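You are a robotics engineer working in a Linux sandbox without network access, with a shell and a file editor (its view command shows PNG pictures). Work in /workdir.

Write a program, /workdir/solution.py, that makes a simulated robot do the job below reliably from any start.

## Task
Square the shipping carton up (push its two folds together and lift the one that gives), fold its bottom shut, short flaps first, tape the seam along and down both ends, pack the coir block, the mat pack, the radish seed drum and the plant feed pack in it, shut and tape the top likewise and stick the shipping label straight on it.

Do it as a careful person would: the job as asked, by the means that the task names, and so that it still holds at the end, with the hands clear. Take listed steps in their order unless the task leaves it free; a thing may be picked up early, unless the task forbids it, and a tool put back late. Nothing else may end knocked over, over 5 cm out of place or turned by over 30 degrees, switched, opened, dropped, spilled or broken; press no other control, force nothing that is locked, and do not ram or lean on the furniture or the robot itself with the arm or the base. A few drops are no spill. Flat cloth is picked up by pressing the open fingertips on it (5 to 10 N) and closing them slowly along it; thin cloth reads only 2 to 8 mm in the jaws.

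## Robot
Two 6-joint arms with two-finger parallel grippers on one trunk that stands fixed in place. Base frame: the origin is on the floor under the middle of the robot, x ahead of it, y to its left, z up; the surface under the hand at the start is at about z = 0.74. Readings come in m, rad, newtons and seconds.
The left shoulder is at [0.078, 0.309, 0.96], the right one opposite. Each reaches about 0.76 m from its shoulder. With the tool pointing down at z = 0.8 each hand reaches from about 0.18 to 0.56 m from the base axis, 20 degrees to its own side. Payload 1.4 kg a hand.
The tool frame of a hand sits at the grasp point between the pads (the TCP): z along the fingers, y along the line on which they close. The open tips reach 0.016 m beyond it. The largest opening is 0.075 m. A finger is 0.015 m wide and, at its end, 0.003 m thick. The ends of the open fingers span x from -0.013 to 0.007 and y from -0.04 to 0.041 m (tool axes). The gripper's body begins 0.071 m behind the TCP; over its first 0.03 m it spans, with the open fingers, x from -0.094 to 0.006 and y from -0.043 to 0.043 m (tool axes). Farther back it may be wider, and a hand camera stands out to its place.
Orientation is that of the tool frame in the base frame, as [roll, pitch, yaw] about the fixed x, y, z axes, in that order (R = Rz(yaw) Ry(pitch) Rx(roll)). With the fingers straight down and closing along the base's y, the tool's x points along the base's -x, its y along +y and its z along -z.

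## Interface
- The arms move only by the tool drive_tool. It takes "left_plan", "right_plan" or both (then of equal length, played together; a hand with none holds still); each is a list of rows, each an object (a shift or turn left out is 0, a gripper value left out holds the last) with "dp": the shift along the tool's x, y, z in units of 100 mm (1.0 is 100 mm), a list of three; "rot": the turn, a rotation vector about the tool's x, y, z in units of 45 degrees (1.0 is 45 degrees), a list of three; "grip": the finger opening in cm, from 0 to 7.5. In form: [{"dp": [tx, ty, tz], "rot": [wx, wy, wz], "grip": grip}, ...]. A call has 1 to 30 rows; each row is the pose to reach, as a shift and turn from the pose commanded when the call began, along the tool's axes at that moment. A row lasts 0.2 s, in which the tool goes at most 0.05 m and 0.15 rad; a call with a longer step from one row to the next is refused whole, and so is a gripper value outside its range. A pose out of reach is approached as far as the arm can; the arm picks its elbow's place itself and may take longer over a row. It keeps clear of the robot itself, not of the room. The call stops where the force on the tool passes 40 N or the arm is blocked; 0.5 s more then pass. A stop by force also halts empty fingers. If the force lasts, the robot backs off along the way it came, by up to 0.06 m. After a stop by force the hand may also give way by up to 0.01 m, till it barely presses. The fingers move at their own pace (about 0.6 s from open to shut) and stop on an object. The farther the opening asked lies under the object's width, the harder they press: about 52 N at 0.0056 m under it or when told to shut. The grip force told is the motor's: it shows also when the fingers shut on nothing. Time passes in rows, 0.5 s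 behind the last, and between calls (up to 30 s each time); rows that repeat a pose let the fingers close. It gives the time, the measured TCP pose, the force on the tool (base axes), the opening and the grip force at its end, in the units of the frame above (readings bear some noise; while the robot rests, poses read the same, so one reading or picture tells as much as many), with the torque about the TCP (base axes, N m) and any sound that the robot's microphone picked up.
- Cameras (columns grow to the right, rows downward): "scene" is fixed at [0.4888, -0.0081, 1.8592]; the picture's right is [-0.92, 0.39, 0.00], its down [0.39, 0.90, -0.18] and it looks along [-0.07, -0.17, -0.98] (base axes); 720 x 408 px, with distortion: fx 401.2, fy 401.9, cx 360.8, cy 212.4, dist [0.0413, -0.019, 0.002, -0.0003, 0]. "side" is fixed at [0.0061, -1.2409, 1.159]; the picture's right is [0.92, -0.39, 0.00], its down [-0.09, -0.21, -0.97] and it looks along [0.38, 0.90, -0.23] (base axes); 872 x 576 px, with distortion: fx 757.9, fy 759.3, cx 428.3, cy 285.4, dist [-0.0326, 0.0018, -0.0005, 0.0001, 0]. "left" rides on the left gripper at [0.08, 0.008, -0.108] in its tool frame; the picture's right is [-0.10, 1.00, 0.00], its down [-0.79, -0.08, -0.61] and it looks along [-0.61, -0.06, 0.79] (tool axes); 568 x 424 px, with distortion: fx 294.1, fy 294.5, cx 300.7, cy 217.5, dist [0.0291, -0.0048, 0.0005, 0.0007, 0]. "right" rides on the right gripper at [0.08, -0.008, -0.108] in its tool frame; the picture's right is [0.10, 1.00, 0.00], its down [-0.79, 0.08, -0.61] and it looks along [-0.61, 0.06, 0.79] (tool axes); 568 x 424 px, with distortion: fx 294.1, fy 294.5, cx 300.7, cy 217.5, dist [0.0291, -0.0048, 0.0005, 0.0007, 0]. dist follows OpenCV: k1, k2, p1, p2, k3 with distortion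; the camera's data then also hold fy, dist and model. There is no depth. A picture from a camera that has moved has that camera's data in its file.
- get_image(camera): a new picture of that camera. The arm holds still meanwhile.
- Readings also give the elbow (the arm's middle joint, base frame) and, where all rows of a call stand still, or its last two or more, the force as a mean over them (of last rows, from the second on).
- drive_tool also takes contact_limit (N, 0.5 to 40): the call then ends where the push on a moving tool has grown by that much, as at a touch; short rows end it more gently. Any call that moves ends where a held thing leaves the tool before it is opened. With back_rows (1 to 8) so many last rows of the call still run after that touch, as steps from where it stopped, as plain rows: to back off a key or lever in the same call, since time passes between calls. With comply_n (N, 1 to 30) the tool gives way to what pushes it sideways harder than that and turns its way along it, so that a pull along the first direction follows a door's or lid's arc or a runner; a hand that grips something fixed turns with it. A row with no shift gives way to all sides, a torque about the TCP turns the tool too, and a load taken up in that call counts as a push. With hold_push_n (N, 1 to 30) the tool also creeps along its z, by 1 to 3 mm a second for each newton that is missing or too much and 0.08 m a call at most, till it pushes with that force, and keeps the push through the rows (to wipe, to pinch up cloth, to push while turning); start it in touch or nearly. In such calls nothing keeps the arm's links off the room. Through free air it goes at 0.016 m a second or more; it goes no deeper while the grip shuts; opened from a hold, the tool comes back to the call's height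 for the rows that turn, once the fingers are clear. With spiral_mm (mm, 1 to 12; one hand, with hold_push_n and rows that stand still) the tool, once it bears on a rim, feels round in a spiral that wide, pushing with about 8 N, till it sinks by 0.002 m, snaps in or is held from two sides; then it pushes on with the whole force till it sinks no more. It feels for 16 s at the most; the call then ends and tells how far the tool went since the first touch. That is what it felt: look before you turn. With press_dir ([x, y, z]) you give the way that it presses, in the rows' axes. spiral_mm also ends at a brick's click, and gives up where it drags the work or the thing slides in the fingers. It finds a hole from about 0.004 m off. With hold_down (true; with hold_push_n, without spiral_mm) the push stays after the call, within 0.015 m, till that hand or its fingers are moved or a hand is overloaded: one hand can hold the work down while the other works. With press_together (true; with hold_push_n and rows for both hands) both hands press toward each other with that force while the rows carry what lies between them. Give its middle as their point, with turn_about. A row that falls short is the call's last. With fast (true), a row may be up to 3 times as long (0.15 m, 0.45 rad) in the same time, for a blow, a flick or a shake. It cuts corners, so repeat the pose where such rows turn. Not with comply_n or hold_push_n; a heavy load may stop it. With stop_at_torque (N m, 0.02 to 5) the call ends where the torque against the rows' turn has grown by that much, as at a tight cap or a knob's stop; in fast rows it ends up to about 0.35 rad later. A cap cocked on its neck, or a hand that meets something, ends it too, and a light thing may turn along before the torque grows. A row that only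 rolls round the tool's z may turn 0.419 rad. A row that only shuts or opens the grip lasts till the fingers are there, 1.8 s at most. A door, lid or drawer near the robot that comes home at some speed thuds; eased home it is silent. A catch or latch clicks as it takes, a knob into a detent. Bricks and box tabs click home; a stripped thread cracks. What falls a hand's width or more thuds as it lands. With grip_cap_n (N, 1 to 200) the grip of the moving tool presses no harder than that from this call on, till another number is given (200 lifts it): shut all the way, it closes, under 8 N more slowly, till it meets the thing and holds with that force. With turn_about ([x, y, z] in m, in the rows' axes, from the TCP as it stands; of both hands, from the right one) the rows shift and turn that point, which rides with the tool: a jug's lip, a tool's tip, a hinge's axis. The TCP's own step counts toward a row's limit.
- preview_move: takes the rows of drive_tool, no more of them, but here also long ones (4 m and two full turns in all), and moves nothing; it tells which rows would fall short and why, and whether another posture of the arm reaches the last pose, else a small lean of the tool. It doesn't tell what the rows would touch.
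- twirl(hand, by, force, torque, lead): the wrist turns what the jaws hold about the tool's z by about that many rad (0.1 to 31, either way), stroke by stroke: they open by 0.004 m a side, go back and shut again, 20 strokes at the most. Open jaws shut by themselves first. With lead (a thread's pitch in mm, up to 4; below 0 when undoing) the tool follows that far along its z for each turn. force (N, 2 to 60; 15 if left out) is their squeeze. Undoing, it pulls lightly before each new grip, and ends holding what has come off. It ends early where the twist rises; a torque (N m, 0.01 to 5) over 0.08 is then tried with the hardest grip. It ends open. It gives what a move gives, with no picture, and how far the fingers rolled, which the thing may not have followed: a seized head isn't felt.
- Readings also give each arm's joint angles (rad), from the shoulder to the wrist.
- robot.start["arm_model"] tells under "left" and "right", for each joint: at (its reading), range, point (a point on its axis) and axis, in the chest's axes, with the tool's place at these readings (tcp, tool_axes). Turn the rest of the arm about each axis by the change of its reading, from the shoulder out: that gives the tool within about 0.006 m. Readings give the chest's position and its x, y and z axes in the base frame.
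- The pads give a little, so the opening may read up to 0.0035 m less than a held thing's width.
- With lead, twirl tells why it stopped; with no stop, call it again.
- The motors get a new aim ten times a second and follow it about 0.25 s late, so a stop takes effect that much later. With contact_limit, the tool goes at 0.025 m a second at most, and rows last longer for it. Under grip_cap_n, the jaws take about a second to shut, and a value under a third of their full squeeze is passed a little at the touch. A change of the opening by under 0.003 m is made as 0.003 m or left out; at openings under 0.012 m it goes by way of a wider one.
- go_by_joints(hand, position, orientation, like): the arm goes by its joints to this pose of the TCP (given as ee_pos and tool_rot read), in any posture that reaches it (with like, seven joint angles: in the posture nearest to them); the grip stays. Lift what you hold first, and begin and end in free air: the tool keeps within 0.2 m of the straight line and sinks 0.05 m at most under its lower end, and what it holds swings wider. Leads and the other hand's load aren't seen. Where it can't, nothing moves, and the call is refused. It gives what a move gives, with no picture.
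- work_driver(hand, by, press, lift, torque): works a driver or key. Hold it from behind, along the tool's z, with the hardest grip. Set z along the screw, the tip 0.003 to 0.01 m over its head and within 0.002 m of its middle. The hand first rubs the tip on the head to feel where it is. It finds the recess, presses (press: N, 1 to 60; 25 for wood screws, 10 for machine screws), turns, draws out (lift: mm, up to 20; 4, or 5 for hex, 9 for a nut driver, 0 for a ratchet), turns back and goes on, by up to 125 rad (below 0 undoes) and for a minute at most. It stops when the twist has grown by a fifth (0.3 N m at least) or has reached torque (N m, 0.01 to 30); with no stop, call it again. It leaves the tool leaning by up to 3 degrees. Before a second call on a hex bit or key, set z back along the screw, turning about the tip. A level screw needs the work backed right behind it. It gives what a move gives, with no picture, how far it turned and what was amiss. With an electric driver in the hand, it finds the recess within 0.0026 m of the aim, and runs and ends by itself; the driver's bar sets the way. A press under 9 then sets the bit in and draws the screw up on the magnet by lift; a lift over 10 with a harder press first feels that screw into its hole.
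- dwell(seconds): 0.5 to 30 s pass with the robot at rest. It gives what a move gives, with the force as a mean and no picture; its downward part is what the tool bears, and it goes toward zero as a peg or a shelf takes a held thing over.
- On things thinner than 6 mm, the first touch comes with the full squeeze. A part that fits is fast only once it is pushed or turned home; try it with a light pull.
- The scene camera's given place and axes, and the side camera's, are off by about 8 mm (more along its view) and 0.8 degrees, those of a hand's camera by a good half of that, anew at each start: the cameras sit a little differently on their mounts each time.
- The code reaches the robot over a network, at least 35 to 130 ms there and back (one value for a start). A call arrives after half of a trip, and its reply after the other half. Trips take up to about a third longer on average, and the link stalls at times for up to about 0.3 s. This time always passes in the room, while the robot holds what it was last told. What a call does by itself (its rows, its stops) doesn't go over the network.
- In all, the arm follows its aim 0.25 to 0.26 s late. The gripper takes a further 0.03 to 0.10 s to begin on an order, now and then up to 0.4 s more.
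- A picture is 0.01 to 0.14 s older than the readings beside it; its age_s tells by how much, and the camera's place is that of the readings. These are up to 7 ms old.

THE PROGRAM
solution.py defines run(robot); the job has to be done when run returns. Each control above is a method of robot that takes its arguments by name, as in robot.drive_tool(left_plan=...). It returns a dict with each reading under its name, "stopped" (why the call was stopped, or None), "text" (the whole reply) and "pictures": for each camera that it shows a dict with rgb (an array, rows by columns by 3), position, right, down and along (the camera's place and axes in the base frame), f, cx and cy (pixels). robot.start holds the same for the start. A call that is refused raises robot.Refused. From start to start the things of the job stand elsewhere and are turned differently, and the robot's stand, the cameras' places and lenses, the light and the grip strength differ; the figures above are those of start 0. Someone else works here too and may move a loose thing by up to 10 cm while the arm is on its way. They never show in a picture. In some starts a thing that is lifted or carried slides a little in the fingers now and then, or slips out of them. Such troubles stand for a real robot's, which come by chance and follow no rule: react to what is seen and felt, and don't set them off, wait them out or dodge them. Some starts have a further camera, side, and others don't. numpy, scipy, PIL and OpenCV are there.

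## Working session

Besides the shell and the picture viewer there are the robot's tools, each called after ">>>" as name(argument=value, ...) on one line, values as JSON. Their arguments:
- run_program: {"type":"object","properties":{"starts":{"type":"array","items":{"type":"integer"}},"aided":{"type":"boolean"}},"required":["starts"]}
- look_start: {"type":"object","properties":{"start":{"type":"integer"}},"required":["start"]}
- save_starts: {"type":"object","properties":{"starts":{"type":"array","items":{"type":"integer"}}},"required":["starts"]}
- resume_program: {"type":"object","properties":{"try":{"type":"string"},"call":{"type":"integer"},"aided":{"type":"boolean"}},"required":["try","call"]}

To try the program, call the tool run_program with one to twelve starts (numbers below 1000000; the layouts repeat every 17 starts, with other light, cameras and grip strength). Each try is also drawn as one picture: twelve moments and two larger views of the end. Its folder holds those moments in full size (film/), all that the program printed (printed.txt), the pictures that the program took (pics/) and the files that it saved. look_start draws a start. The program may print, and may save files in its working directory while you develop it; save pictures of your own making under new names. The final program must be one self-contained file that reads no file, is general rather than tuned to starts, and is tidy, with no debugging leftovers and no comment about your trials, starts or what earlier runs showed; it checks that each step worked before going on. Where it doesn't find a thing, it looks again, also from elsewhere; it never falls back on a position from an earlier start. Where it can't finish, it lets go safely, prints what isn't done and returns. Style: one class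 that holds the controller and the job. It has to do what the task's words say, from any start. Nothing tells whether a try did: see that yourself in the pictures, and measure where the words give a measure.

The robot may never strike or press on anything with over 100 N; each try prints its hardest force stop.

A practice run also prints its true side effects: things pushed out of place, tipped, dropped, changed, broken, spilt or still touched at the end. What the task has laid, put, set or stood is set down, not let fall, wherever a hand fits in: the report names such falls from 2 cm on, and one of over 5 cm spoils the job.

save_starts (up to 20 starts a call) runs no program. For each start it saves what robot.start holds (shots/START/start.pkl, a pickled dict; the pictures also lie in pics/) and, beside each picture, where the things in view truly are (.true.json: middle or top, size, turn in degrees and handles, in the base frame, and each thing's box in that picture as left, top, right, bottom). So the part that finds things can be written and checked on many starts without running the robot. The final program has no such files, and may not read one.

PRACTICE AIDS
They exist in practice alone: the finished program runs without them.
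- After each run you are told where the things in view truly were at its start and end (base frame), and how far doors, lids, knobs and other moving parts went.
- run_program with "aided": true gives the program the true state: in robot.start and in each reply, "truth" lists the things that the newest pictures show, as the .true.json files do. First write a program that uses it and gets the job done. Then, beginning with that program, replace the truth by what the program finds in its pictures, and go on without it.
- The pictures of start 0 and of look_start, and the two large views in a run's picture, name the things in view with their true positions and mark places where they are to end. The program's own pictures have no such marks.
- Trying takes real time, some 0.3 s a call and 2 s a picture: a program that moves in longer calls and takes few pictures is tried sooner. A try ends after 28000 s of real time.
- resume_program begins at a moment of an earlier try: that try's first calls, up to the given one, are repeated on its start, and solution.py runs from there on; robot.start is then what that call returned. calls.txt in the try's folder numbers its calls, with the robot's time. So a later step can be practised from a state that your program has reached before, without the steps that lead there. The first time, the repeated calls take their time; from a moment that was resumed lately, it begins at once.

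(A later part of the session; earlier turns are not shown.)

```bash
cd /workdir && ls && wc -l src/*.py
```

```text
L
S
__pycache__
a.py
all21
b.py
base.py
bx
c.py
col.py
ctl.py
det.py
dev.py
dry.py
drycls.py
ed.py
feas.py
fin
j1.py
j2.py
j3.py
j4.py
j5.py
last
lib.py
mk
mont.py
new.py
off.py
old
pics
rs
runs
scenes.pk
shots
show
solution.py
src
st.py
st_gun.py
st_t1.py
start0
stop.py
tl
v
viz.py
   218 src/00_geometry.py
    85 src/10_shapes.py
   117 src/20_vision.py
   135 src/25_looks.py
   349 src/30_control.py
   123 src/40_look.py
   185 src/50_find.py
   243 src/60_carton.py
   170 src/70_tape.py
   139 src/75_goods.py
    75 src/78_label.py
   175 src/80_job.py
     4 src/90_run.py
  2018 total
```

```bash
cd /workdir && cat src/30_control.py
```

```text
# ---------------------------------------------------------------- the robot and its job

class Packer:
    """The controller of both arms, and the job."""

    def __init__(self, robot):
        self.robot = robot
        self.reading = robot.start
        self.rehearsal = None
        self.arms = {}
        for hand in SIDE:
            self.arms[hand] = Record(
                q=self.joints(hand), command=self.read_pose(hand), in_step=True, lag=FRICTION_LAG.copy(),
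                slack=np.zeros(6), bias=np.zeros(6), error=np.zeros(13), grip=robot.start[hand + "_finger_gap"],
                push=ZERO, contact=TIP, load=None, weight=0.0, weight_at=ZERO, held=np.zeros((0, 4)))
        self.table, self.table_z = None, 0.74
        self.things, self.zones = {}, {}
        self.mounts = {camera: np.zeros(6) for camera in ("left", "right", "scene")}
        self.lenses = {}
        self.first_view = [self.view(camera, robot.start["pictures"][camera]) for camera in self.mounts][-1]
        self.work = self.gun_home = self.missed = self.label = None
        self.heard, self.tape_force = "", 7.0
        self.taped, self.packed, self.tries, self.seed = set(), set(), Counter(), 0

    # ------------------------------------------------------------ readings

    def read_pose(self, hand):
        R = Rotation.from_euler("xyz", self.reading[hand + "_tool_rot"]).as_matrix()
        return np.array(self.reading[hand + "_ee_pos"], float), R

    def joints(self, hand):
        return self.arms[hand].q if self.rehearsal else inverse(*self.read_pose(hand), hand)[0]

    def pose(self, hand):
        """Where the tool is."""
        return Way(*true_forward(self.joints(hand), hand, self.arms[hand].error))

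    def aim(self, hand):
        """Where the tool was last told to be."""
        arm = self.arms[hand]
        return Way(*true_forward(arm.q, hand, arm.error), arm.grip, arm.push)

    def gap(self, hand):
        return self.arms[hand].grip if self.rehearsal else self.reading[hand + "_finger_gap"]

    # ------------------------------------------------------------ motion

    def spring_offset(self, hand, q, push):
        """How far the soft joints must be driven past q to bear the load and give the push."""
        arm = self.arms[hand]
        torque = joint_torques(q, hand, arm.weight_at, arm.weight * Z) if arm.weight else 0
        return (torque + (joint_torques(q, hand, arm.contact, push) if np.any(push) else 0)) / STIFFNESS

    def move(self, speed=0.12, joints=False, hold=0, **ways):
        """Moves one or both hands through their ways, in straight lines or by the joints."""
        ways = {hand: way if isinstance(way, list) else [way] for hand, way in ways.items()}
        legs = max(map(len, ways.values()))
        for hand, given in ways.items():
            ways[hand] = [self.aim(hand)]
            for way in given + given[-1:] * (legs - len(given)):
                ways[hand].append(way if way.grip is not None else way._replace(grip=ways[hand][-1].grip))

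        def state(hand, at):
            leg, error = min(int(at), legs - 1), self.arms[hand].error
            (a, b), part = ways[hand][leg:leg + 2], at - leg
            if joints:
                q, room = true_inverse(b.p, b.R, hand, error)
                first = true_inverse(a.p, a.R, hand, error)[0] if leg else self.arms[hand].q
                q = first + part * (q - first)
            else:
                q, room = true_inverse(a.p + part * (b.p - a.p), a.R @ spin(part * unspin(a.R.T @ b.R)), hand, error)
            if room < -0.03:
                raise Trouble(f"the {hand} hand cannot reach that far")
            return q, a.grip + part * (b.grip - a.grip), a.push + part * (b.push - a.push)

        if self.rehearsal:
            return self.imagine({hand: [state(hand, leg + 1) for leg in range(legs)] for hand in ways})
        marks, spans = np.linspace(0, legs, 4 * legs + 1), 0.01
        for hand in ways:
            q = np.array([q + self.spring_offset(hand, q, push) / 2 for q, _, push in (state(hand, m) for m in marks)])
            p, R = forward(q, hand)
            turns = np.maximum(norm(unspin(np.swapaxes(R[:-1], 1, 2) @ R[1:])), np.abs(np.diff(q, axis=0)).max(1) / 1.5)
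            spans = np.maximum(spans, np.maximum(norm(np.diff(p, axis=0)) / speed, turns / min(0.62, 0.2 + 3 * speed)))
        times = np.r_[0, np.cumsum(spans)]
        pace = np.r_[0.6, np.ones(max(0, int(np.ceil(times[-1] / 0.2 - 1.6)))), 0.7, 0.3, np.zeros(hold)]
        steps = np.interp(np.cumsum(pace) / pace.sum() * times[-1], times, marks)
        self.play({hand: [state(hand, at) for at in steps] for hand in ways})

    def play(self, states, **options):
        """Drives through rows of (joint angles, grip, push), leading each joint by its friction."""
        if self.rehearsal:
            return self.imagine(states)
        paths = {hand: [] for hand in states}
        for row in zip(*states.values()):
            ends, cuts = {}, 1
            for hand, (q, grip, push) in zip(states, row):
                arm = self.arms[hand]
                arm.slack = np.clip(arm.slack + np.clip((q - arm.q) / (0.15 * DEG), -1.2, 1.2), -1, 1)
                arm.bias = arm.bias * np.exp(-np.abs(q - arm.q).max() / 0.3)
                lead = q + arm.slack * arm.lag + arm.bias + self.spring_offset(hand, q, push)
                p, R = forward(np.clip(lead, Q_LOW + vec(0, 0, 0.3, 0, 0, 0) + 0.01, Q_HIGH - 0.01), hand)
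                p0, R0 = (paths[hand] or [arm.command])[-1][:2]
                turn = unspin(R0.T @ R)
                ends[hand] = p0, R0, p - p0, turn, None if grip == arm.grip and not options else grip
                cuts = max(cuts, int(max(norm(p - p0) / 0.049, norm(turn) / 0.146)) + 1)
                arm.q, arm.grip, arm.push = q, grip, push
            for hand, (p, R, shift, turn, grip) in ends.items():
                paths[hand] += [(p + shift * k / cuts, R @ spin(turn * k / cuts), grip) for k in range(1, cuts + 1)]
        count = max(map(len, paths.values()))
        for chunk in np.array_split(np.arange(count), -(-count // 30)):
            self.send({hand: [path[k] for k in chunk] for hand, path in paths.items()}, options)

    def send(self, paths, options):
        plans = {}
        for hand, path in paths.items():
            p0, R0 = self.arms[hand].command
            plans[hand + "_plan"] = [
                {"dp": (R0.T @ (p - p0) * 10).tolist(), "rot": (unspin(R0.T @ R) / (45 * DEG)).tolist(),
                 **({} if grip is None else {"grip": float(np.clip(100 * grip, 0, 7.5))})} for p, R, grip in path]
        try:
            self.reading = self.robot.drive_tool(**plans, **options)
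        except self.robot.Refused as refusal:
            raise Trouble(f"a move was refused: {refusal}") from None
        self.heard += str(self.reading.get("heard", ""))
        fault = self.reading["stopped"] or next((key for key in self.reading if "out of reach" in key), None)
        for hand, path in paths.items():
            self.arms[hand].command = path[-1][:2]
        if not fault:
            return
        for hand, arm in self.arms.items():
            stopped = hand in paths or f"({hand} hand)" in fault
            arm.in_step = stopped and "measured one" in fault
            if stopped:
                arm.command, arm.q = self.read_pose(hand), self.joints(hand)
                arm.slack, arm.bias, arm.push = np.zeros(6), np.zeros(6), ZERO
        raise Trouble(f"a move was cut short: {fault}")

    def resync(self, hand):
        """After a stop, makes the robot's commanded pose a known one again. Needs free air."""
        arm = self.arms[hand]
        p, R = forward(arm.q, hand)
        try:
            self.reading = self.robot.go_by_joints(hand=hand, position=p.tolist(), like=np.insert(arm.q, 2, 0).tolist(),
                                                   orientation=Rotation.from_matrix(R).as_euler("xyz").tolist())
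        except self.robot.Refused:
            return
        arm.command, arm.in_step = (p, R), not self.reading["stopped"]

    def settle(self, *hands):
        """Takes out what the joints of free hands still lag behind."""
        for hand in hands:
            arm = self.arms[hand]
            miss = arm.q - self.joints(hand)
            way = np.sign(miss) * (np.abs(miss) > 0.12 * DEG)
            arm.bias = arm.bias + miss * (way * arm.slack > 0.9)
            arm.slack = np.where(way != 0, way, arm.slack)
        self.play({hand: [(self.arms[hand].q, self.arms[hand].grip, self.arms[hand].push)] * 2 for hand in hands})

    def shift(self, hand, by, speed=0.12, push=ZERO, grip=None):
        aim = self.aim(hand)
        self.move(speed, **{hand: Way(aim.p + by, aim.R, grip, push)})

    def set_grip(self, hand, opening, force=200):
        """Opens or shuts the fingers; whether they then hold something is for the caller to check."""
        arm = self.arms[hand]
        with suppress(Trouble):
            self.play({hand: [(arm.q, opening, arm.push)]}, grip_cap_n=force)

    def wait(self, seconds):
        if not self.rehearsal:
            self.reading = self.robot.dwell(seconds=seconds)

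    # ------------------------------------------------------------ planning

    def rehearse(self, steps, choice, cost=0.0):
        """Goes through steps in thought, on a table without the goods. Tells how awkward they are and what they sweep."""
        twin = copy(self)
        twin.arms, twin.things = deepcopy(self.arms), {name: thing for name, thing in self.things.items() if name not in GOODS}
        twin.rehearsal = run = Record(room=1, gap=1, apart=1, balls=[], boxes=[], carton=None, choice=choice)
        steps(twin, choice)
        balls = np.vstack(run.balls)
        lack = np.maximum(1 - vec(run.room / 0.15, run.gap / 0.015, run.apart / 0.015), 0)
        return changed(run, cost=cost + 5 * lack @ lack, balls=balls[balls[:, 2] - balls[:, 3] < self.table_z + 0.08])

    def imagine(self, states):
        run = self.rehearsal
        for hand, rows in states.items():
            arm = self.arms[hand]
            q = np.array([row[0] for row in rows])
            arm.q, arm.grip, arm.push = rows[-1]
            balls = self.balls(hand, q)
            run.room = min(run.room, true_inverse(*true_forward(q, hand, arm.error), hand, arm.error)[1].min())
            run.gap = min(run.gap, self.clearance(hand, balls, ignore=("table", "carton", "gun", "arm")).min())
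            run.balls.append(balls.reshape(-1, 4))
        run.apart = min(run.apart, ball_gap(self.balls("left"), self.balls("right")))
        self.imagine_carton()

    def imagine_carton(self):
        run, carton = self.rehearsal, self.things["carton"]
        if carton is run.carton:
            return
        run.carton, boxes = carton, solid(carton)
        points = np.vstack([lattice(box, 5) for box in boxes])
        run.gap = min(run.gap, self.inside_table(carton.p) - 0.09,
                      *[box_distance(points, box).min() for box in ROBOT_BODY + solid(self.things["feeder"]) + solid(self.things["leaflet"])])
        run.boxes += boxes

    def note(self, name, *stages):
        """Keeps track of the poses that a thing goes through."""
        for stage in stages:
            self.things[name] = stage
            if self.rehearsal:
                self.imagine_carton()

    def zone_gap(self, points):
        """How far points are from what the steps to come will sweep."""
        gap = np.ones(points.shape[:-1])
        for zone in self.zones.values():
            for box in zone.boxes:
                gap = np.minimum(gap, box_distance(points, box))
            for ball in zone.balls:
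                gap = np.minimum(gap, norm(points - ball[:3]) - ball[3])
        return gap

    def free_room(self, points, ignore):
        boxes = [box for name, thing in self.things.items() if name not in ignore for box in solid(thing)]
        return np.min([self.zone_gap(points), self.inside_table(points), *[box_distance(points, box) for box in boxes]], 0)

    def inside_table(self, points):
        return (TABLE / 2 - np.abs((points - self.table.p) @ self.table.R)[..., :2]).min(-1)

    def balls(self, hand, q=None, grip=None):
        """Balls that fill an arm and what it holds; those of the fingers and of the held thing come last."""
        arm = self.arms[hand]
        local = link_balls(hand, self.gap(hand) if grip is None else grip)
        local[-1] = np.vstack([local[-1], arm.held])
        parts = []
        q = inverse(*true_forward(arm.q if q is None else q, hand, arm.error), hand)[0]
        for (origin, R), part in zip(links(q, hand), local):
            centres = origin[..., None, :] + part[:, :3] @ np.swapaxes(R, -1, -2)
            parts.append(np.concatenate([centres, np.broadcast_to(part[:, 3:], centres[..., :1].shape)], -1))
        return np.concatenate(parts, -2)

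    def clearance(self, hand, balls, touch=(), ignore=(), extra=()):
        """Gap to the surroundings. The fingers and what they hold may meet the things named in touch."""
        centres, radii = balls[..., :3], balls[..., 3]
        blunt = balls.shape[-2] - FINGER_BALLS - len(self.arms[hand].held)
        gaps = [(box_distance(centres[..., 5:, :], box) - radii[..., 5:]).min(-1) - 0.005 for box in ROBOT_BODY]
        if "table" not in ignore:
            gaps.append((centres[..., 2] - radii - self.table_z)[..., :blunt if "table" in touch else None].min(-1) + 0.005)
        solids = [(box, name in touch) for name, thing in self.things.items() if name not in ignore
                  for box in solid(thing)] + [(box, True) for box in extra]
        for box, touched in solids:
            some = slice(5, blunt if touched else None)
            gaps.append((box_distance(centres[..., some, :], box) - radii[..., some]).min(-1))
        if "arm" not in ignore:
            gaps.append(ball_gap(balls, self.balls(OTHER[hand])) - 0.01)
        return np.min(gaps, 0)

    def rate(self, hand, p, R, grip=0.0, cost=0.0, touch=(), ignore=(), extra=None, ample=0.03, spare=0.3):
        """Costs of candidate runs of tool poses (candidates by steps); extra holds further boxes for each step."""
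        p, R = np.broadcast_to(p, R.shape[:-1]), R
        q, room = true_inverse(p, R, hand, self.arms[hand].error)
        room = room.min(1) - (np.abs(np.diff(q, axis=1)).max((1, 2), initial=0) > 1.5)
        cost = cost + 4 * np.maximum(1 - room / spare, 0) ** 2
        keep = np.flatnonzero(room > 0.03)
        if not len(keep):
            raise Trouble(f"no pose of the {hand} hand reaches there")
        keep = keep[np.argsort(cost[keep])[:600]]
        balls = self.balls(hand, q[keep], grip)
        if extra is None:
            gap = self.clearance(hand, balls, touch, ignore).min(1)
        else:
            gap = np.min([self.clearance(hand, balls[:, k], touch, ignore, more) for k, more in enumerate(extra)], 0)
        cost = cost[keep] + 6 * np.maximum(1 - gap / ample, 0) ** 2
        return [Record(index=keep[k], cost=cost[k], gap=gap[k], room=room[keep[k]], balls=balls[k],
                       ways=[Way(*pose) for pose in zip(p[keep[k]], R[keep[k]])]) for k in np.argsort(cost)[:60]]

    def easer(self, hand, ways, pitches, skews=(0,), tilts=(0,)):
        """A function that turns poses about the fingertips, as little as the arm needs to get through the given ones."""
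        skew, tilt, pitch = grid(skews, tilts, pitches)
        before, after = rot(Z, skew), rot(X, tilt) @ rot(Y, pitch)
        R = before[:, None] @ np.array([way.R for way in ways]) @ after[:, None]
        k = self.rate(hand, np.array([way.p + way.R @ TIP for way in ways]) - R @ TIP, R, ways[0].grip,
                      (skew ** 2 + tilt ** 2 + pitch ** 2 / 2) / 20 ** 2, ignore=("table", "carton", "arm"), ample=0.02, spare=0.2)[0].index
        return lambda way: by_tip(way.p + way.R @ TIP, before[k] @ way.R @ after[k], way.grip, way.push)

    def route(self, hand, goal, grip):
        """Joint angles on a clear way to the goal."""
        start, random = self.arms[hand].q, np.random.default_rng(self.seed)
        ends = self.clearance(hand, self.balls(hand, np.array([start, goal]), grip))

        def clear(q, want):
            need = np.minimum(*(gap - 0.004 + want * norm(q - end) for gap, end in zip(ends, (start, goal))))
            return self.clearance(hand, self.balls(hand, q, grip)) > np.minimum(need, want)

        def passable(a, b, want):
            return clear(np.linspace(a, b, 4 + int(np.abs(b - a).max() / 0.07)), want).all()

        for want in (0.03, 0.02, 0.008):
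            if passable(start, goal, want):
                return [goal]
            vias = start + random.uniform(-0.4, 1.4, (500, 1)).clip(0, 1) * (goal - start)
            vias = vias + random.uniform(0.08, 0.6, (500, 1)) * random.normal(vec(0, -0.9, 0, 0, 0, 0), 0.8, (500, 6))
            vias = np.clip(vias, Q_LOW + vec(0.1, 0.1, 0.5, 0.1, 0.1, 0.1), Q_HIGH - 0.1)
            p, R = forward(vias, hand)
            vias = vias[(p[:, 0] > 0.05) & (np.abs(p[:, 1]) < 0.75) & (p[:, 2] < 1.35) & (norm(inverse(p, R, hand)[0] - vias) < 0.01)]
            nodes = np.vstack([start, goal, vias[clear(vias, want)][:150]])
            lengths, checked = norm((nodes[:, None] - nodes) * vec(1, 1, 1, 0.7, 0.7, 0.7)) + 0.2, set()
            for _ in range(400):
                before, path = dijkstra(lengths, indices=1, return_predecessors=True)[1], [0]
                while path[-1] > 1 or len(path) == 1:
                    path.append(before[path[-1]])
                if path[-1] < 0:
                    break
                for a, b in sorted(set(zip(path, path[1:])) - checked, key=min):
                    if not passable(nodes[a], nodes[b], want):
                        lengths[a, b] = lengths[b, a] = np.inf
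                        break
                    checked.add((a, b))
                else:
                    return list(nodes[path[1:]])
        raise Trouble(f"no clear way for the {hand} hand")

    def travel(self, **goals):
        """Brings one hand, or one after the other, through free air to a pose."""
        for hand, goal in goals.items():
            arm = self.arms[hand]
            q, room = true_inverse(goal.p, goal.R, hand, arm.error)
            if room < 0:
                raise Trouble(f"the {hand} hand cannot reach that far")
            if not arm.in_step:
                self.resync(hand)
            route = [q] if self.rehearsal else self.route(hand, q, max(self.gap(hand), goal.grip or 0))
            ways = [Way(*true_forward(via, hand, arm.error)) for via in route[:-1]] + [goal]
            self.move(0.21, joints=True, **{hand: ways})

    def make_way(self, hand, balls):
        if ball_gap(self.balls(hand), balls).min() < 0.08:
            self.stow(hand, outward=20)

    def stow(self, *hands, outward=75):
        """Folds arms away to their sides."""
        for hand in hands:
            q = vec(-outward * DEG, -0.35, 2.0, 0.9, np.pi / 2, 0)
            if np.abs(q - self.arms[hand].q).max() > 0.05:
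                self.travel(**{hand: Way(*true_forward(q, hand, self.arms[hand].error))})
```

```bash
cd /workdir && cat src/60_carton.py
```

```text
    # ------------------------------------------------------------ squaring and turning the carton

    def slide(self, name, goal, offsets):
        """Presses fingertips on a thing and slides it to a goal. The offsets are theirs from its origin, halfway."""
        thing, parts, runs = self.things[name], vec(0, 0, 0.25, 0.5, 0.75, 1, 1), {}
        turn = wrap(heading(goal.R[:, 0]) - heading(thing.R[:, 0]))
        places = thing.p + parts[:, None] * (goal.p - thing.p)
        for hand, offset in offsets.items():
            tips = places + rot(Z, (parts - 0.5) * turn) @ offset + vec(0.035, 0, 0, 0, 0, 0, 0.035)[:, None] * Z
            outward, tilt = heading(tips - arm_foot(hand)), np.arange(0, 86, 5)
            R = leaning(outward, tilt[:, None], outward)
            runs[hand] = self.rate(hand, tips - R @ TIP, R, 0.0, ((tilt - 15) / 40) ** 2, ("table",), (name, "arm"), spare=0.15)[0].ways
        self.travel(**{hand: run[0]._replace(grip=0.0) for hand, run in runs.items()})
        self.confirm(name, *runs)
        self.move(0.05, **{hand: [run[1], run[1]._replace(push=-9 * Z)] for hand, run in runs.items()})
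        self.move(0.06, **{hand: [b._replace(push=3 * unit(b.p - a.p) - 9 * Z) for a, b in zip(run[1:], run[2:-1])]
                           for hand, run in runs.items()})
        self.move(0.06, **{hand: run[-2:] + [self.raised(hand, run[-1], 0.03)] for hand, run in runs.items()})
        self.note(name, *[changed(thing, p=p, R=rot(Z, part * turn) @ thing.R) for p, part in zip(places, parts)])

    def square_up(self, force=26):
        """Pushes the two folds together, lifts the one that gives, and bends the creases far enough to stay square."""
        carton = self.things["carton"]
        u, yaw = carton.R[:, 0], heading(carton.R[:, 0])
        lifter, roll = "right" if yaw < 0 else "left", wrap(yaw + 90, 180)
        fold = vec(*carton.p[:2], self.table_z + CARD) - (LENGTH + WIDTH * cos(carton.angle)) / 2 * u

        def corner(angle):
            return fold + (LENGTH + WIDTH * cos(angle)) * u + WIDTH * sin(angle) * Z

        def stop(angle, push=ZERO, off=ZERO):
            return by_tip(fold - 0.003 * u + off, leaning(yaw, 30 + angle / 8, roll), 0.0, push)

        def astride(angle, push=ZERO, off=ZERO):
            """One finger lies on the back wall, the other pushes the corner."""
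            tilt = np.interp(angle, (10, 45, 110, 150), (10, 25, 28, 15))
            R, drop = leaning(yaw, -tilt, roll) @ rot(Y, -min(angle / 3, 15)), 0.06 * sin(tilt)
            beyond = max(-drop * sin(tilt) / cos(tilt), (CARD - (drop - CARD) * cos(angle)) / sin(angle))
            point = corner(angle) + (beyond - 0.03 * cos(tilt)) * u + (CARD - drop / 2) * Z - TIP_RADIUS * R[:, 2]
            return by_tip(point + off, R, 0.06, push)

        def beside(angle, push=ZERO, off=ZERO):
            R = leaning(yaw, 3, roll) @ rot(Y, -min(angle / 3, 15))
            return by_tip(corner(angle) + (0.003 + angle / 15000) * u - 0.003 * Z + off, R, 0.0, push)

        def go(speed, stops=(), lifts=(), hold=0):
            ways = {OTHER[lifter]: list(map(ease_stop, stops)), lifter: list(map(ease_lift, lifts))}
            self.move(speed, hold=hold, **{hand: some for hand, some in ways.items() if some})

        def bend(hold, angles, down=0.0):
            forces = [max(4, 0 if down else 190 / angle) * unit(fold - corner(angle)) for angle in angles]
            go(0.05, [stop(angle, -(f @ u) * u - 3 * Z) for angle, f in zip(angles, forces)],
               [hold(angle, f - down * angle / 100 * Z) for angle, f in zip(angles, forces)])

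        ease_stop = self.easer(OTHER[lifter], [stop(2, off=0.05 * Z - 0.015 * u), stop(100)], range(-25, 1, 5))
        ease_lift = self.easer(lifter, [beside(2, off=0.05 * Z + 0.015 * u), beside(85), astride(90), astride(136)], range(-15, 1, 5))
        flat, start = carton.angle < 14, max(carton.angle, 20)
        self.travel(**{OTHER[lifter]: ease_stop(stop(carton.angle, off=0.05 * Z - 0.02 * u)),
                       lifter: ease_lift(beside(2, off=0.05 * Z + 0.015 * u) if flat else astride(start, off=0.035 * (u + Z)))})
        self.confirm("carton", *SIDE)
        self.settle(*SIDE)
        go(0.05, [stop(carton.angle, -Z, -0.015 * u), stop(carton.angle, 3 * flat * u - 2 * Z)],
           [beside(1, -Z, 0.015 * u), beside(1, -3 * u - Z)] if flat else ())
        if flat:
            go(0.04, [stop(2, force * u - 3 * Z)], [beside(2, -force * u)])
            go(0.02, lifts=[beside(11, -force * u)])
            bend(beside, (20, 30, 45, 60, 75, 85))
            go(0.1, [stop(2, -2 * Z)], [beside(angle, off=off * u) for angle, off in ((75, 0), (60, 0), (45, 0), (30, 0.005), (25, 0.03))])
            go(0.1, lifts=[beside(25, off=0.03 * u + 0.06 * Z), astride(40, off=0.03 * (u + Z))], hold=2)
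        go(0.06, lifts=[astride(start + 8, off=0.018 * u), astride(start, off=0.01 * u)])
        bend(astride, np.linspace(start + 10, 100, 6), 4)
        go(0.1, [stop(60, off=0.05 * Z - 0.025 * u)])
        self.note("carton", changed(carton, angle=110, p=(fold + corner(110)) / 2))
        self.stow(OTHER[lifter], outward=35)
        go(0.05, lifts=[astride(angle, -u - 5 * Z) for angle in (112, 124, 136)], hold=2)
        go(0.06, lifts=[astride(angle, off=off * (u + Z)) for angle, off in ((130, 0), (110, 0.003), (95, 0.006), (85, 0.012), (80, 0.04))])
        self.note("carton", *[changed(carton, angle=angle, p=(fold + corner(angle)) / 2) for angle in (135, 85)])

    def carry_carton(self, end, spot, yaw):
        """Takes the carton by a long flap of one end and stands it, with that end up, at a spot or as near there as a hand gets."""
        carton = self.things["carton"]
        opening, plates = end * carton.R[:, 1], carton_plates(carton)
        points = np.vstack([lattice(plate) for plate in plates.values()])
        axis, tip = unit(np.cross(opening, Z)), np.arccos(min(opening[2], 1)) / DEG

        def plan(choice):
            (short, hand, wall, turn), stages = choice, []
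            shift = spot + short * unit(arm_foot(hand)[:2] - spot) - carton.p[:2]
            for raised, part, lift, sag in ((0, 0, 0, 0), (0.3, 0.1, 0.01, 5 + tip / 13), (0.65, 0.3, 0.015, 8),
                                            (0.8, 0.6, 0.015, 5), (0.9, 1, 0.008, 5), (1, 1, -0.002, 0)):
                R = rot(Z, part * turn) @ rot(axis, raised * tip) @ carton.R
                p = vec(*carton.p[:2] + part * shift, self.table_z + lift - (points @ R[2]).min())
                stages.append(changed(carton, p=p, R=R, flaps=carton.flaps | {(wall, end): carton.flaps.get((wall, end), 0) - sag}))
            stages[0].flaps[wall, end] -= tip / 7
            flaps = [placed([carton_plates(stage)[wall, end]], stage.p, stage.R)[0] for stage in stages]
            slant, flip = (a[:, None] for a in grid(range(-60, 61, 10), (0, 180)))
            flaps, beyond = flaps[:1] + flaps + flaps[-1:], [0.035] + [-0.015] * len(stages) + [0.03]
            R = np.array([flap.axes for flap in flaps]) @ rot(Z, slant) @ rot(X, 90 * end) @ rot(Z, flip)
            p = np.array([flap.centre + end * (FLAP / 2 + more) * flap.axes[:, 1] for flap, more in zip(flaps, beyond)])
            return changed(self.rate(hand, p, R, 0.04, (slant[:, 0] / 50) ** 2 + abs(turn) / 180 + 50 * short, ignore=("carton", "arm"))[0],
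                           hand=hand, stages=stages)

        ways = list(product(SIDE, [wall for wall in LONG if carton.R[2] @ plates[wall].centre > -0.03],
                            wrap(yaw - heading(carton.R[:, 0]) + vec(0, 180))))
        best = cheapest(lambda short: cheapest(plan, [(short, *way) for way in ways]), (0, 0.06, 0.1), 5)
        hand, (before, first, *ways, after) = best.hand, best.ways
        self.make_way(OTHER[hand], best.balls)
        self.travel(**{hand: before._replace(grip=0.04)})
        self.confirm("carton", hand)
        self.move(0.06, **{hand: first})
        self.set_grip(hand, 0)
        self.move(0.1, **{hand: ways})
        self.set_grip(hand, 0.04)
        self.note("carton", *best.stages)
        self.move(**{hand: after})

    def tumble(self, work, turn=90):
        """Squeezes the carton between its long walls and sets it at the work's spot, turned about the line between the hands.

        Two fingertips of the right hand drive it, the left hand is the pivot.
        """
        carton, parts = self.things["carton"], vec(0, 0, 0.22, 0.5, 0.78, 1, 1)
        yaw = wrap(heading(carton.R[:, 2]) - 45, 180) - 45
        frames = rot(Z, yaw + parts * (work.yaw - yaw))
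        turned, across = frames @ rot(Y, parts * turn) @ frames[0].T @ carton.R, frames[..., 1]
        points = np.vstack([lattice(plate) for plate in carton_plates(carton).values()])
        lows = (turned @ points.T)[:, 2].min(1) - vec(0, 0.02, 0.02, 0.02, 0.02, 0.02, -0.002)
        middles = np.c_[carton.p[:2] + parts[:, None] * (work.spot - carton.p[:2]), self.table_z - lows]
        reach = (WIDTH / 2 + CARD + TIP_RADIUS) * across
        start, first, last = (a[:, None] for a in grid(range(50, 81, 5), *[range(0, 31, 5)] * 2))
        slant = first + (last - first) * np.linspace(0, 1, len(parts)) ** 3
        R = frames @ rot(Y, start + parts * turn) @ rot(X, -90) @ rot(Y, slant)
        drive = self.rate("right", middles - reach - R @ TIP, R, 0.06, ((slant / 15) ** 2).mean(1), ignore=("carton", "arm"))[0]
        R = leaning(*(a[:, None] for a in grid(range(-90, -40, 10), range(40, 90, 10), range(0, 360, 30))))
        effort, R = (4 * R[:, 0, 1, 1]) ** 2 + (3 * R[:, 0, 1, 0] + 0.6) ** 2, frames @ R
        pivot = self.rate("left", middles + reach - R @ TIP, R, 0.0, effort, ignore=("carton", "arm"))[0]
        log('turn', start[drive.index], first[drive.index], last[drive.index], drive.cost, pivot.cost)

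        def ways(steps, force=0.0, off=0.0):
            return {hand: [Way(way.p + off * out, way.R, grip, -force * out) for way, out in zip(plan.ways, SIDE[hand] * across)][steps]
                    for hand, plan, grip in (("left", pivot, 0.0), ("right", drive, 0.06))}

        self.travel(**{hand: way[0] for hand, way in ways(slice(1), off=0.025).items()})
        self.confirm("carton", *SIDE)
        self.settle(*SIDE)
        self.move(0.04, **ways(slice(1), 10))
        self.move(0.08, **ways(slice(1, None), 10))
        self.move(0.04, **ways(slice(-1, None)))
        self.move(0.06, **ways(slice(-1, None), off=0.025))
        self.note("carton", *[changed(carton, p=p + 0.002 * Z, R=R) for p, R in zip(middles, turned)])

    # ------------------------------------------------------------ folding

    def lid(self):
        """The upper face of the standing carton: its middle, and axes along the seam (away), to its left and up."""
        carton = self.things["carton"]
        yaw = wrap(heading(carton.R[:, 0]) + 45, 180) - 45
        p, R = carton.p + (HEIGHT + CARD) / 2 * Z, rot(Z, yaw)
        return Record(p=p, R=R, yaw=yaw, end=1 if carton.R[2, 1] > 0 else -1, at=lambda *local: p + R @ vec(*local))

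    def wall_toward(self, way):
        carton = self.things["carton"]
        return max(WALLS, key=lambda wall: way @ carton.R @ carton_plates(carton)[wall].axes[:, 2])

    def with_flap(self, wall, angle):
        carton = self.things["carton"]
        return changed(carton, flaps={**carton.flaps, (wall, self.lid().end): angle})

    def on_flap(self, wall, angle, radius=0.055, off=0.0):
        """Where a fingertip is that touches a flap folded by angle, and the way that it pushes."""
        carton, end = self.with_flap(wall, angle), self.lid().end
        flap = placed([carton_plates(carton)[wall, end]], carton.p, carton.R)[0]
        return flap.centre + flap.axes @ vec(0, end * (radius - FLAP / 2), 0.006 + off), -flap.axes[:, 2]

    def fold_pair(self, walls, angle, deepest, force, way_at):
        """Both hands lead opposite flaps round their creases in step, pushing as hard as the card needs."""
        for stroke in range(14):
            target = min(max(angle, 1) + (22 if stroke else 11), deepest)
            ways = {hand: way_at(hand, target) for hand in SIDE}
            pushes = {hand: force * min(target / 25, 1) * self.on_flap(wall, (angle + 2 * target) / 3, 0)[1] for hand, wall in walls.items()}
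            self.move(0.05, **{hand: ways[hand]._replace(push=pushes[hand]) for hand in SIDE})
            reached = []
            for hand, wall in walls.items():
                hinge, inward = self.on_flap(wall, 0, 0, -0.006)
                arm = self.on_flap(wall, target)[0] + self.pose(hand).p - ways[hand].p - hinge
                reached.append(np.arctan2(arm @ inward, arm[2]) / DEG + 6)
            angle = np.mean(reached)
            log('   fold', round(target), np.round(reached), force)
            force = np.clip(force + np.clip((target - angle) / 10, -1, 1.5), 2, 16)
            if angle > deepest - 5:
                return
        raise Trouble("the flaps do not fold")

    def fold_flaps(self):
        """Folds the flaps on the left and right and holds them there a while, since the card springs back.

        Each flap starts between open jaws, where the outer pad pushes it without sliding.
        """
        walls = {hand: self.wall_toward(side * Y) for hand, side in SIDE.items()}
        short = walls["left"] in SHORT
        deepest, seconds = (137, 15) if short else (92, 10)
        starts = {hand: self.things["carton"].flaps.get((wall, self.lid().end), 0) for hand, wall in walls.items()}

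        def plain(hand, angle, off=0.0, up=0.0):
            inward, side = heading(self.on_flap(walls[hand], 0)[1]), SIDE[hand]
            tilt = np.interp(angle, (100, 150), (18, 3)) if short else np.interp(angle, (15, 50), (18, 48))
            grip = np.interp(angle, (92, 110) if short else (40, 60), (0.04, 0)) * (up < 0.05)
            R = leaning(inward, tilt, inward + 90 * side) @ rot(Y, angle / 12 - 22)
            apart = ZERO if short else 0.015 * min(angle / 45, 1) * rot(Z, inward - 90)[:, 0]
            return by_tip(self.on_flap(walls[hand], angle, 0.06, off - 0.003)[0] + up * Z - grip / 2 * side * R[:, 1] + apart, R, grip)

        def way_at(hand, *where):
            return eased[hand](plain(hand, *where))

        eased = {hand: self.easer(hand, [plain(hand, 0, 0.015, 0.045), plain(hand, 50), plain(hand, deepest), plain(hand, deepest / 3, 0, 0.05)],
                                  range(-25, 16, 5), range(-20, 21, 10), range(-10, 11, 5)) for hand in SIDE}
        self.travel(**{hand: way_at(hand, start, 0.015, 0.045) for hand, start in starts.items()})
        self.confirm("carton", *SIDE)
        self.move(0.06, **{hand: way_at(hand, start, 0.015) for hand, start in starts.items()})
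        self.fold_pair(walls, min(starts.values()), deepest, 4.5 if short else 6.5, way_at)
        self.wait(seconds)
        self.move(0.08, **{hand: [way_at(hand, 0.7 * deepest)._replace(grip=0.0), way_at(hand, deepest / 3, 0, 0.05)] for hand in SIDE})
        for wall in walls.values():
            self.things["carton"] = changed(self.with_flap(wall, 0.6 * deepest), angle=88)

    def hold_flaps(self):
        """The left hand presses both long flaps down, one finger on each."""
        lid, carton = self.lid(), self.things["carton"]
        walls = [self.wall_toward(side * lid.R[:, 1]) for side in (1, -1)]
        start = min(np.mean([carton.flaps[wall, lid.end] for wall in walls]), 60)

        def way_at(angle, force, up=0.0):
            a, b = (self.on_flap(wall, angle, 0.058)[0] for wall in walls)
            return by_tip((a + b) / 2 - 0.03 * lid.R[:, 0] + up * Z, lid.R @ leaning(0, 25, 0), min(norm(a - b) - 0.004, 0.075), -force * Z)

        ways = [way_at(start, 0, 0.03)._replace(grip=0.075)] + [way_at(start + part * (90 - start), 20 * part) for part in np.linspace(0, 1, 4)]
        above, *ways = map(self.easer("left", ways, range(-40, 11, 5), range(-20, 21, 10), range(-10, 11, 5)), ways)
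        self.travel(left=above)
        self.confirm("carton", "left")
        self.sight_roller()
        self.move(0.04, left=ways)
        self.things["carton"] = changed(carton, flaps=carton.flaps | {(wall, lid.end): 90 for wall in WALLS})
```

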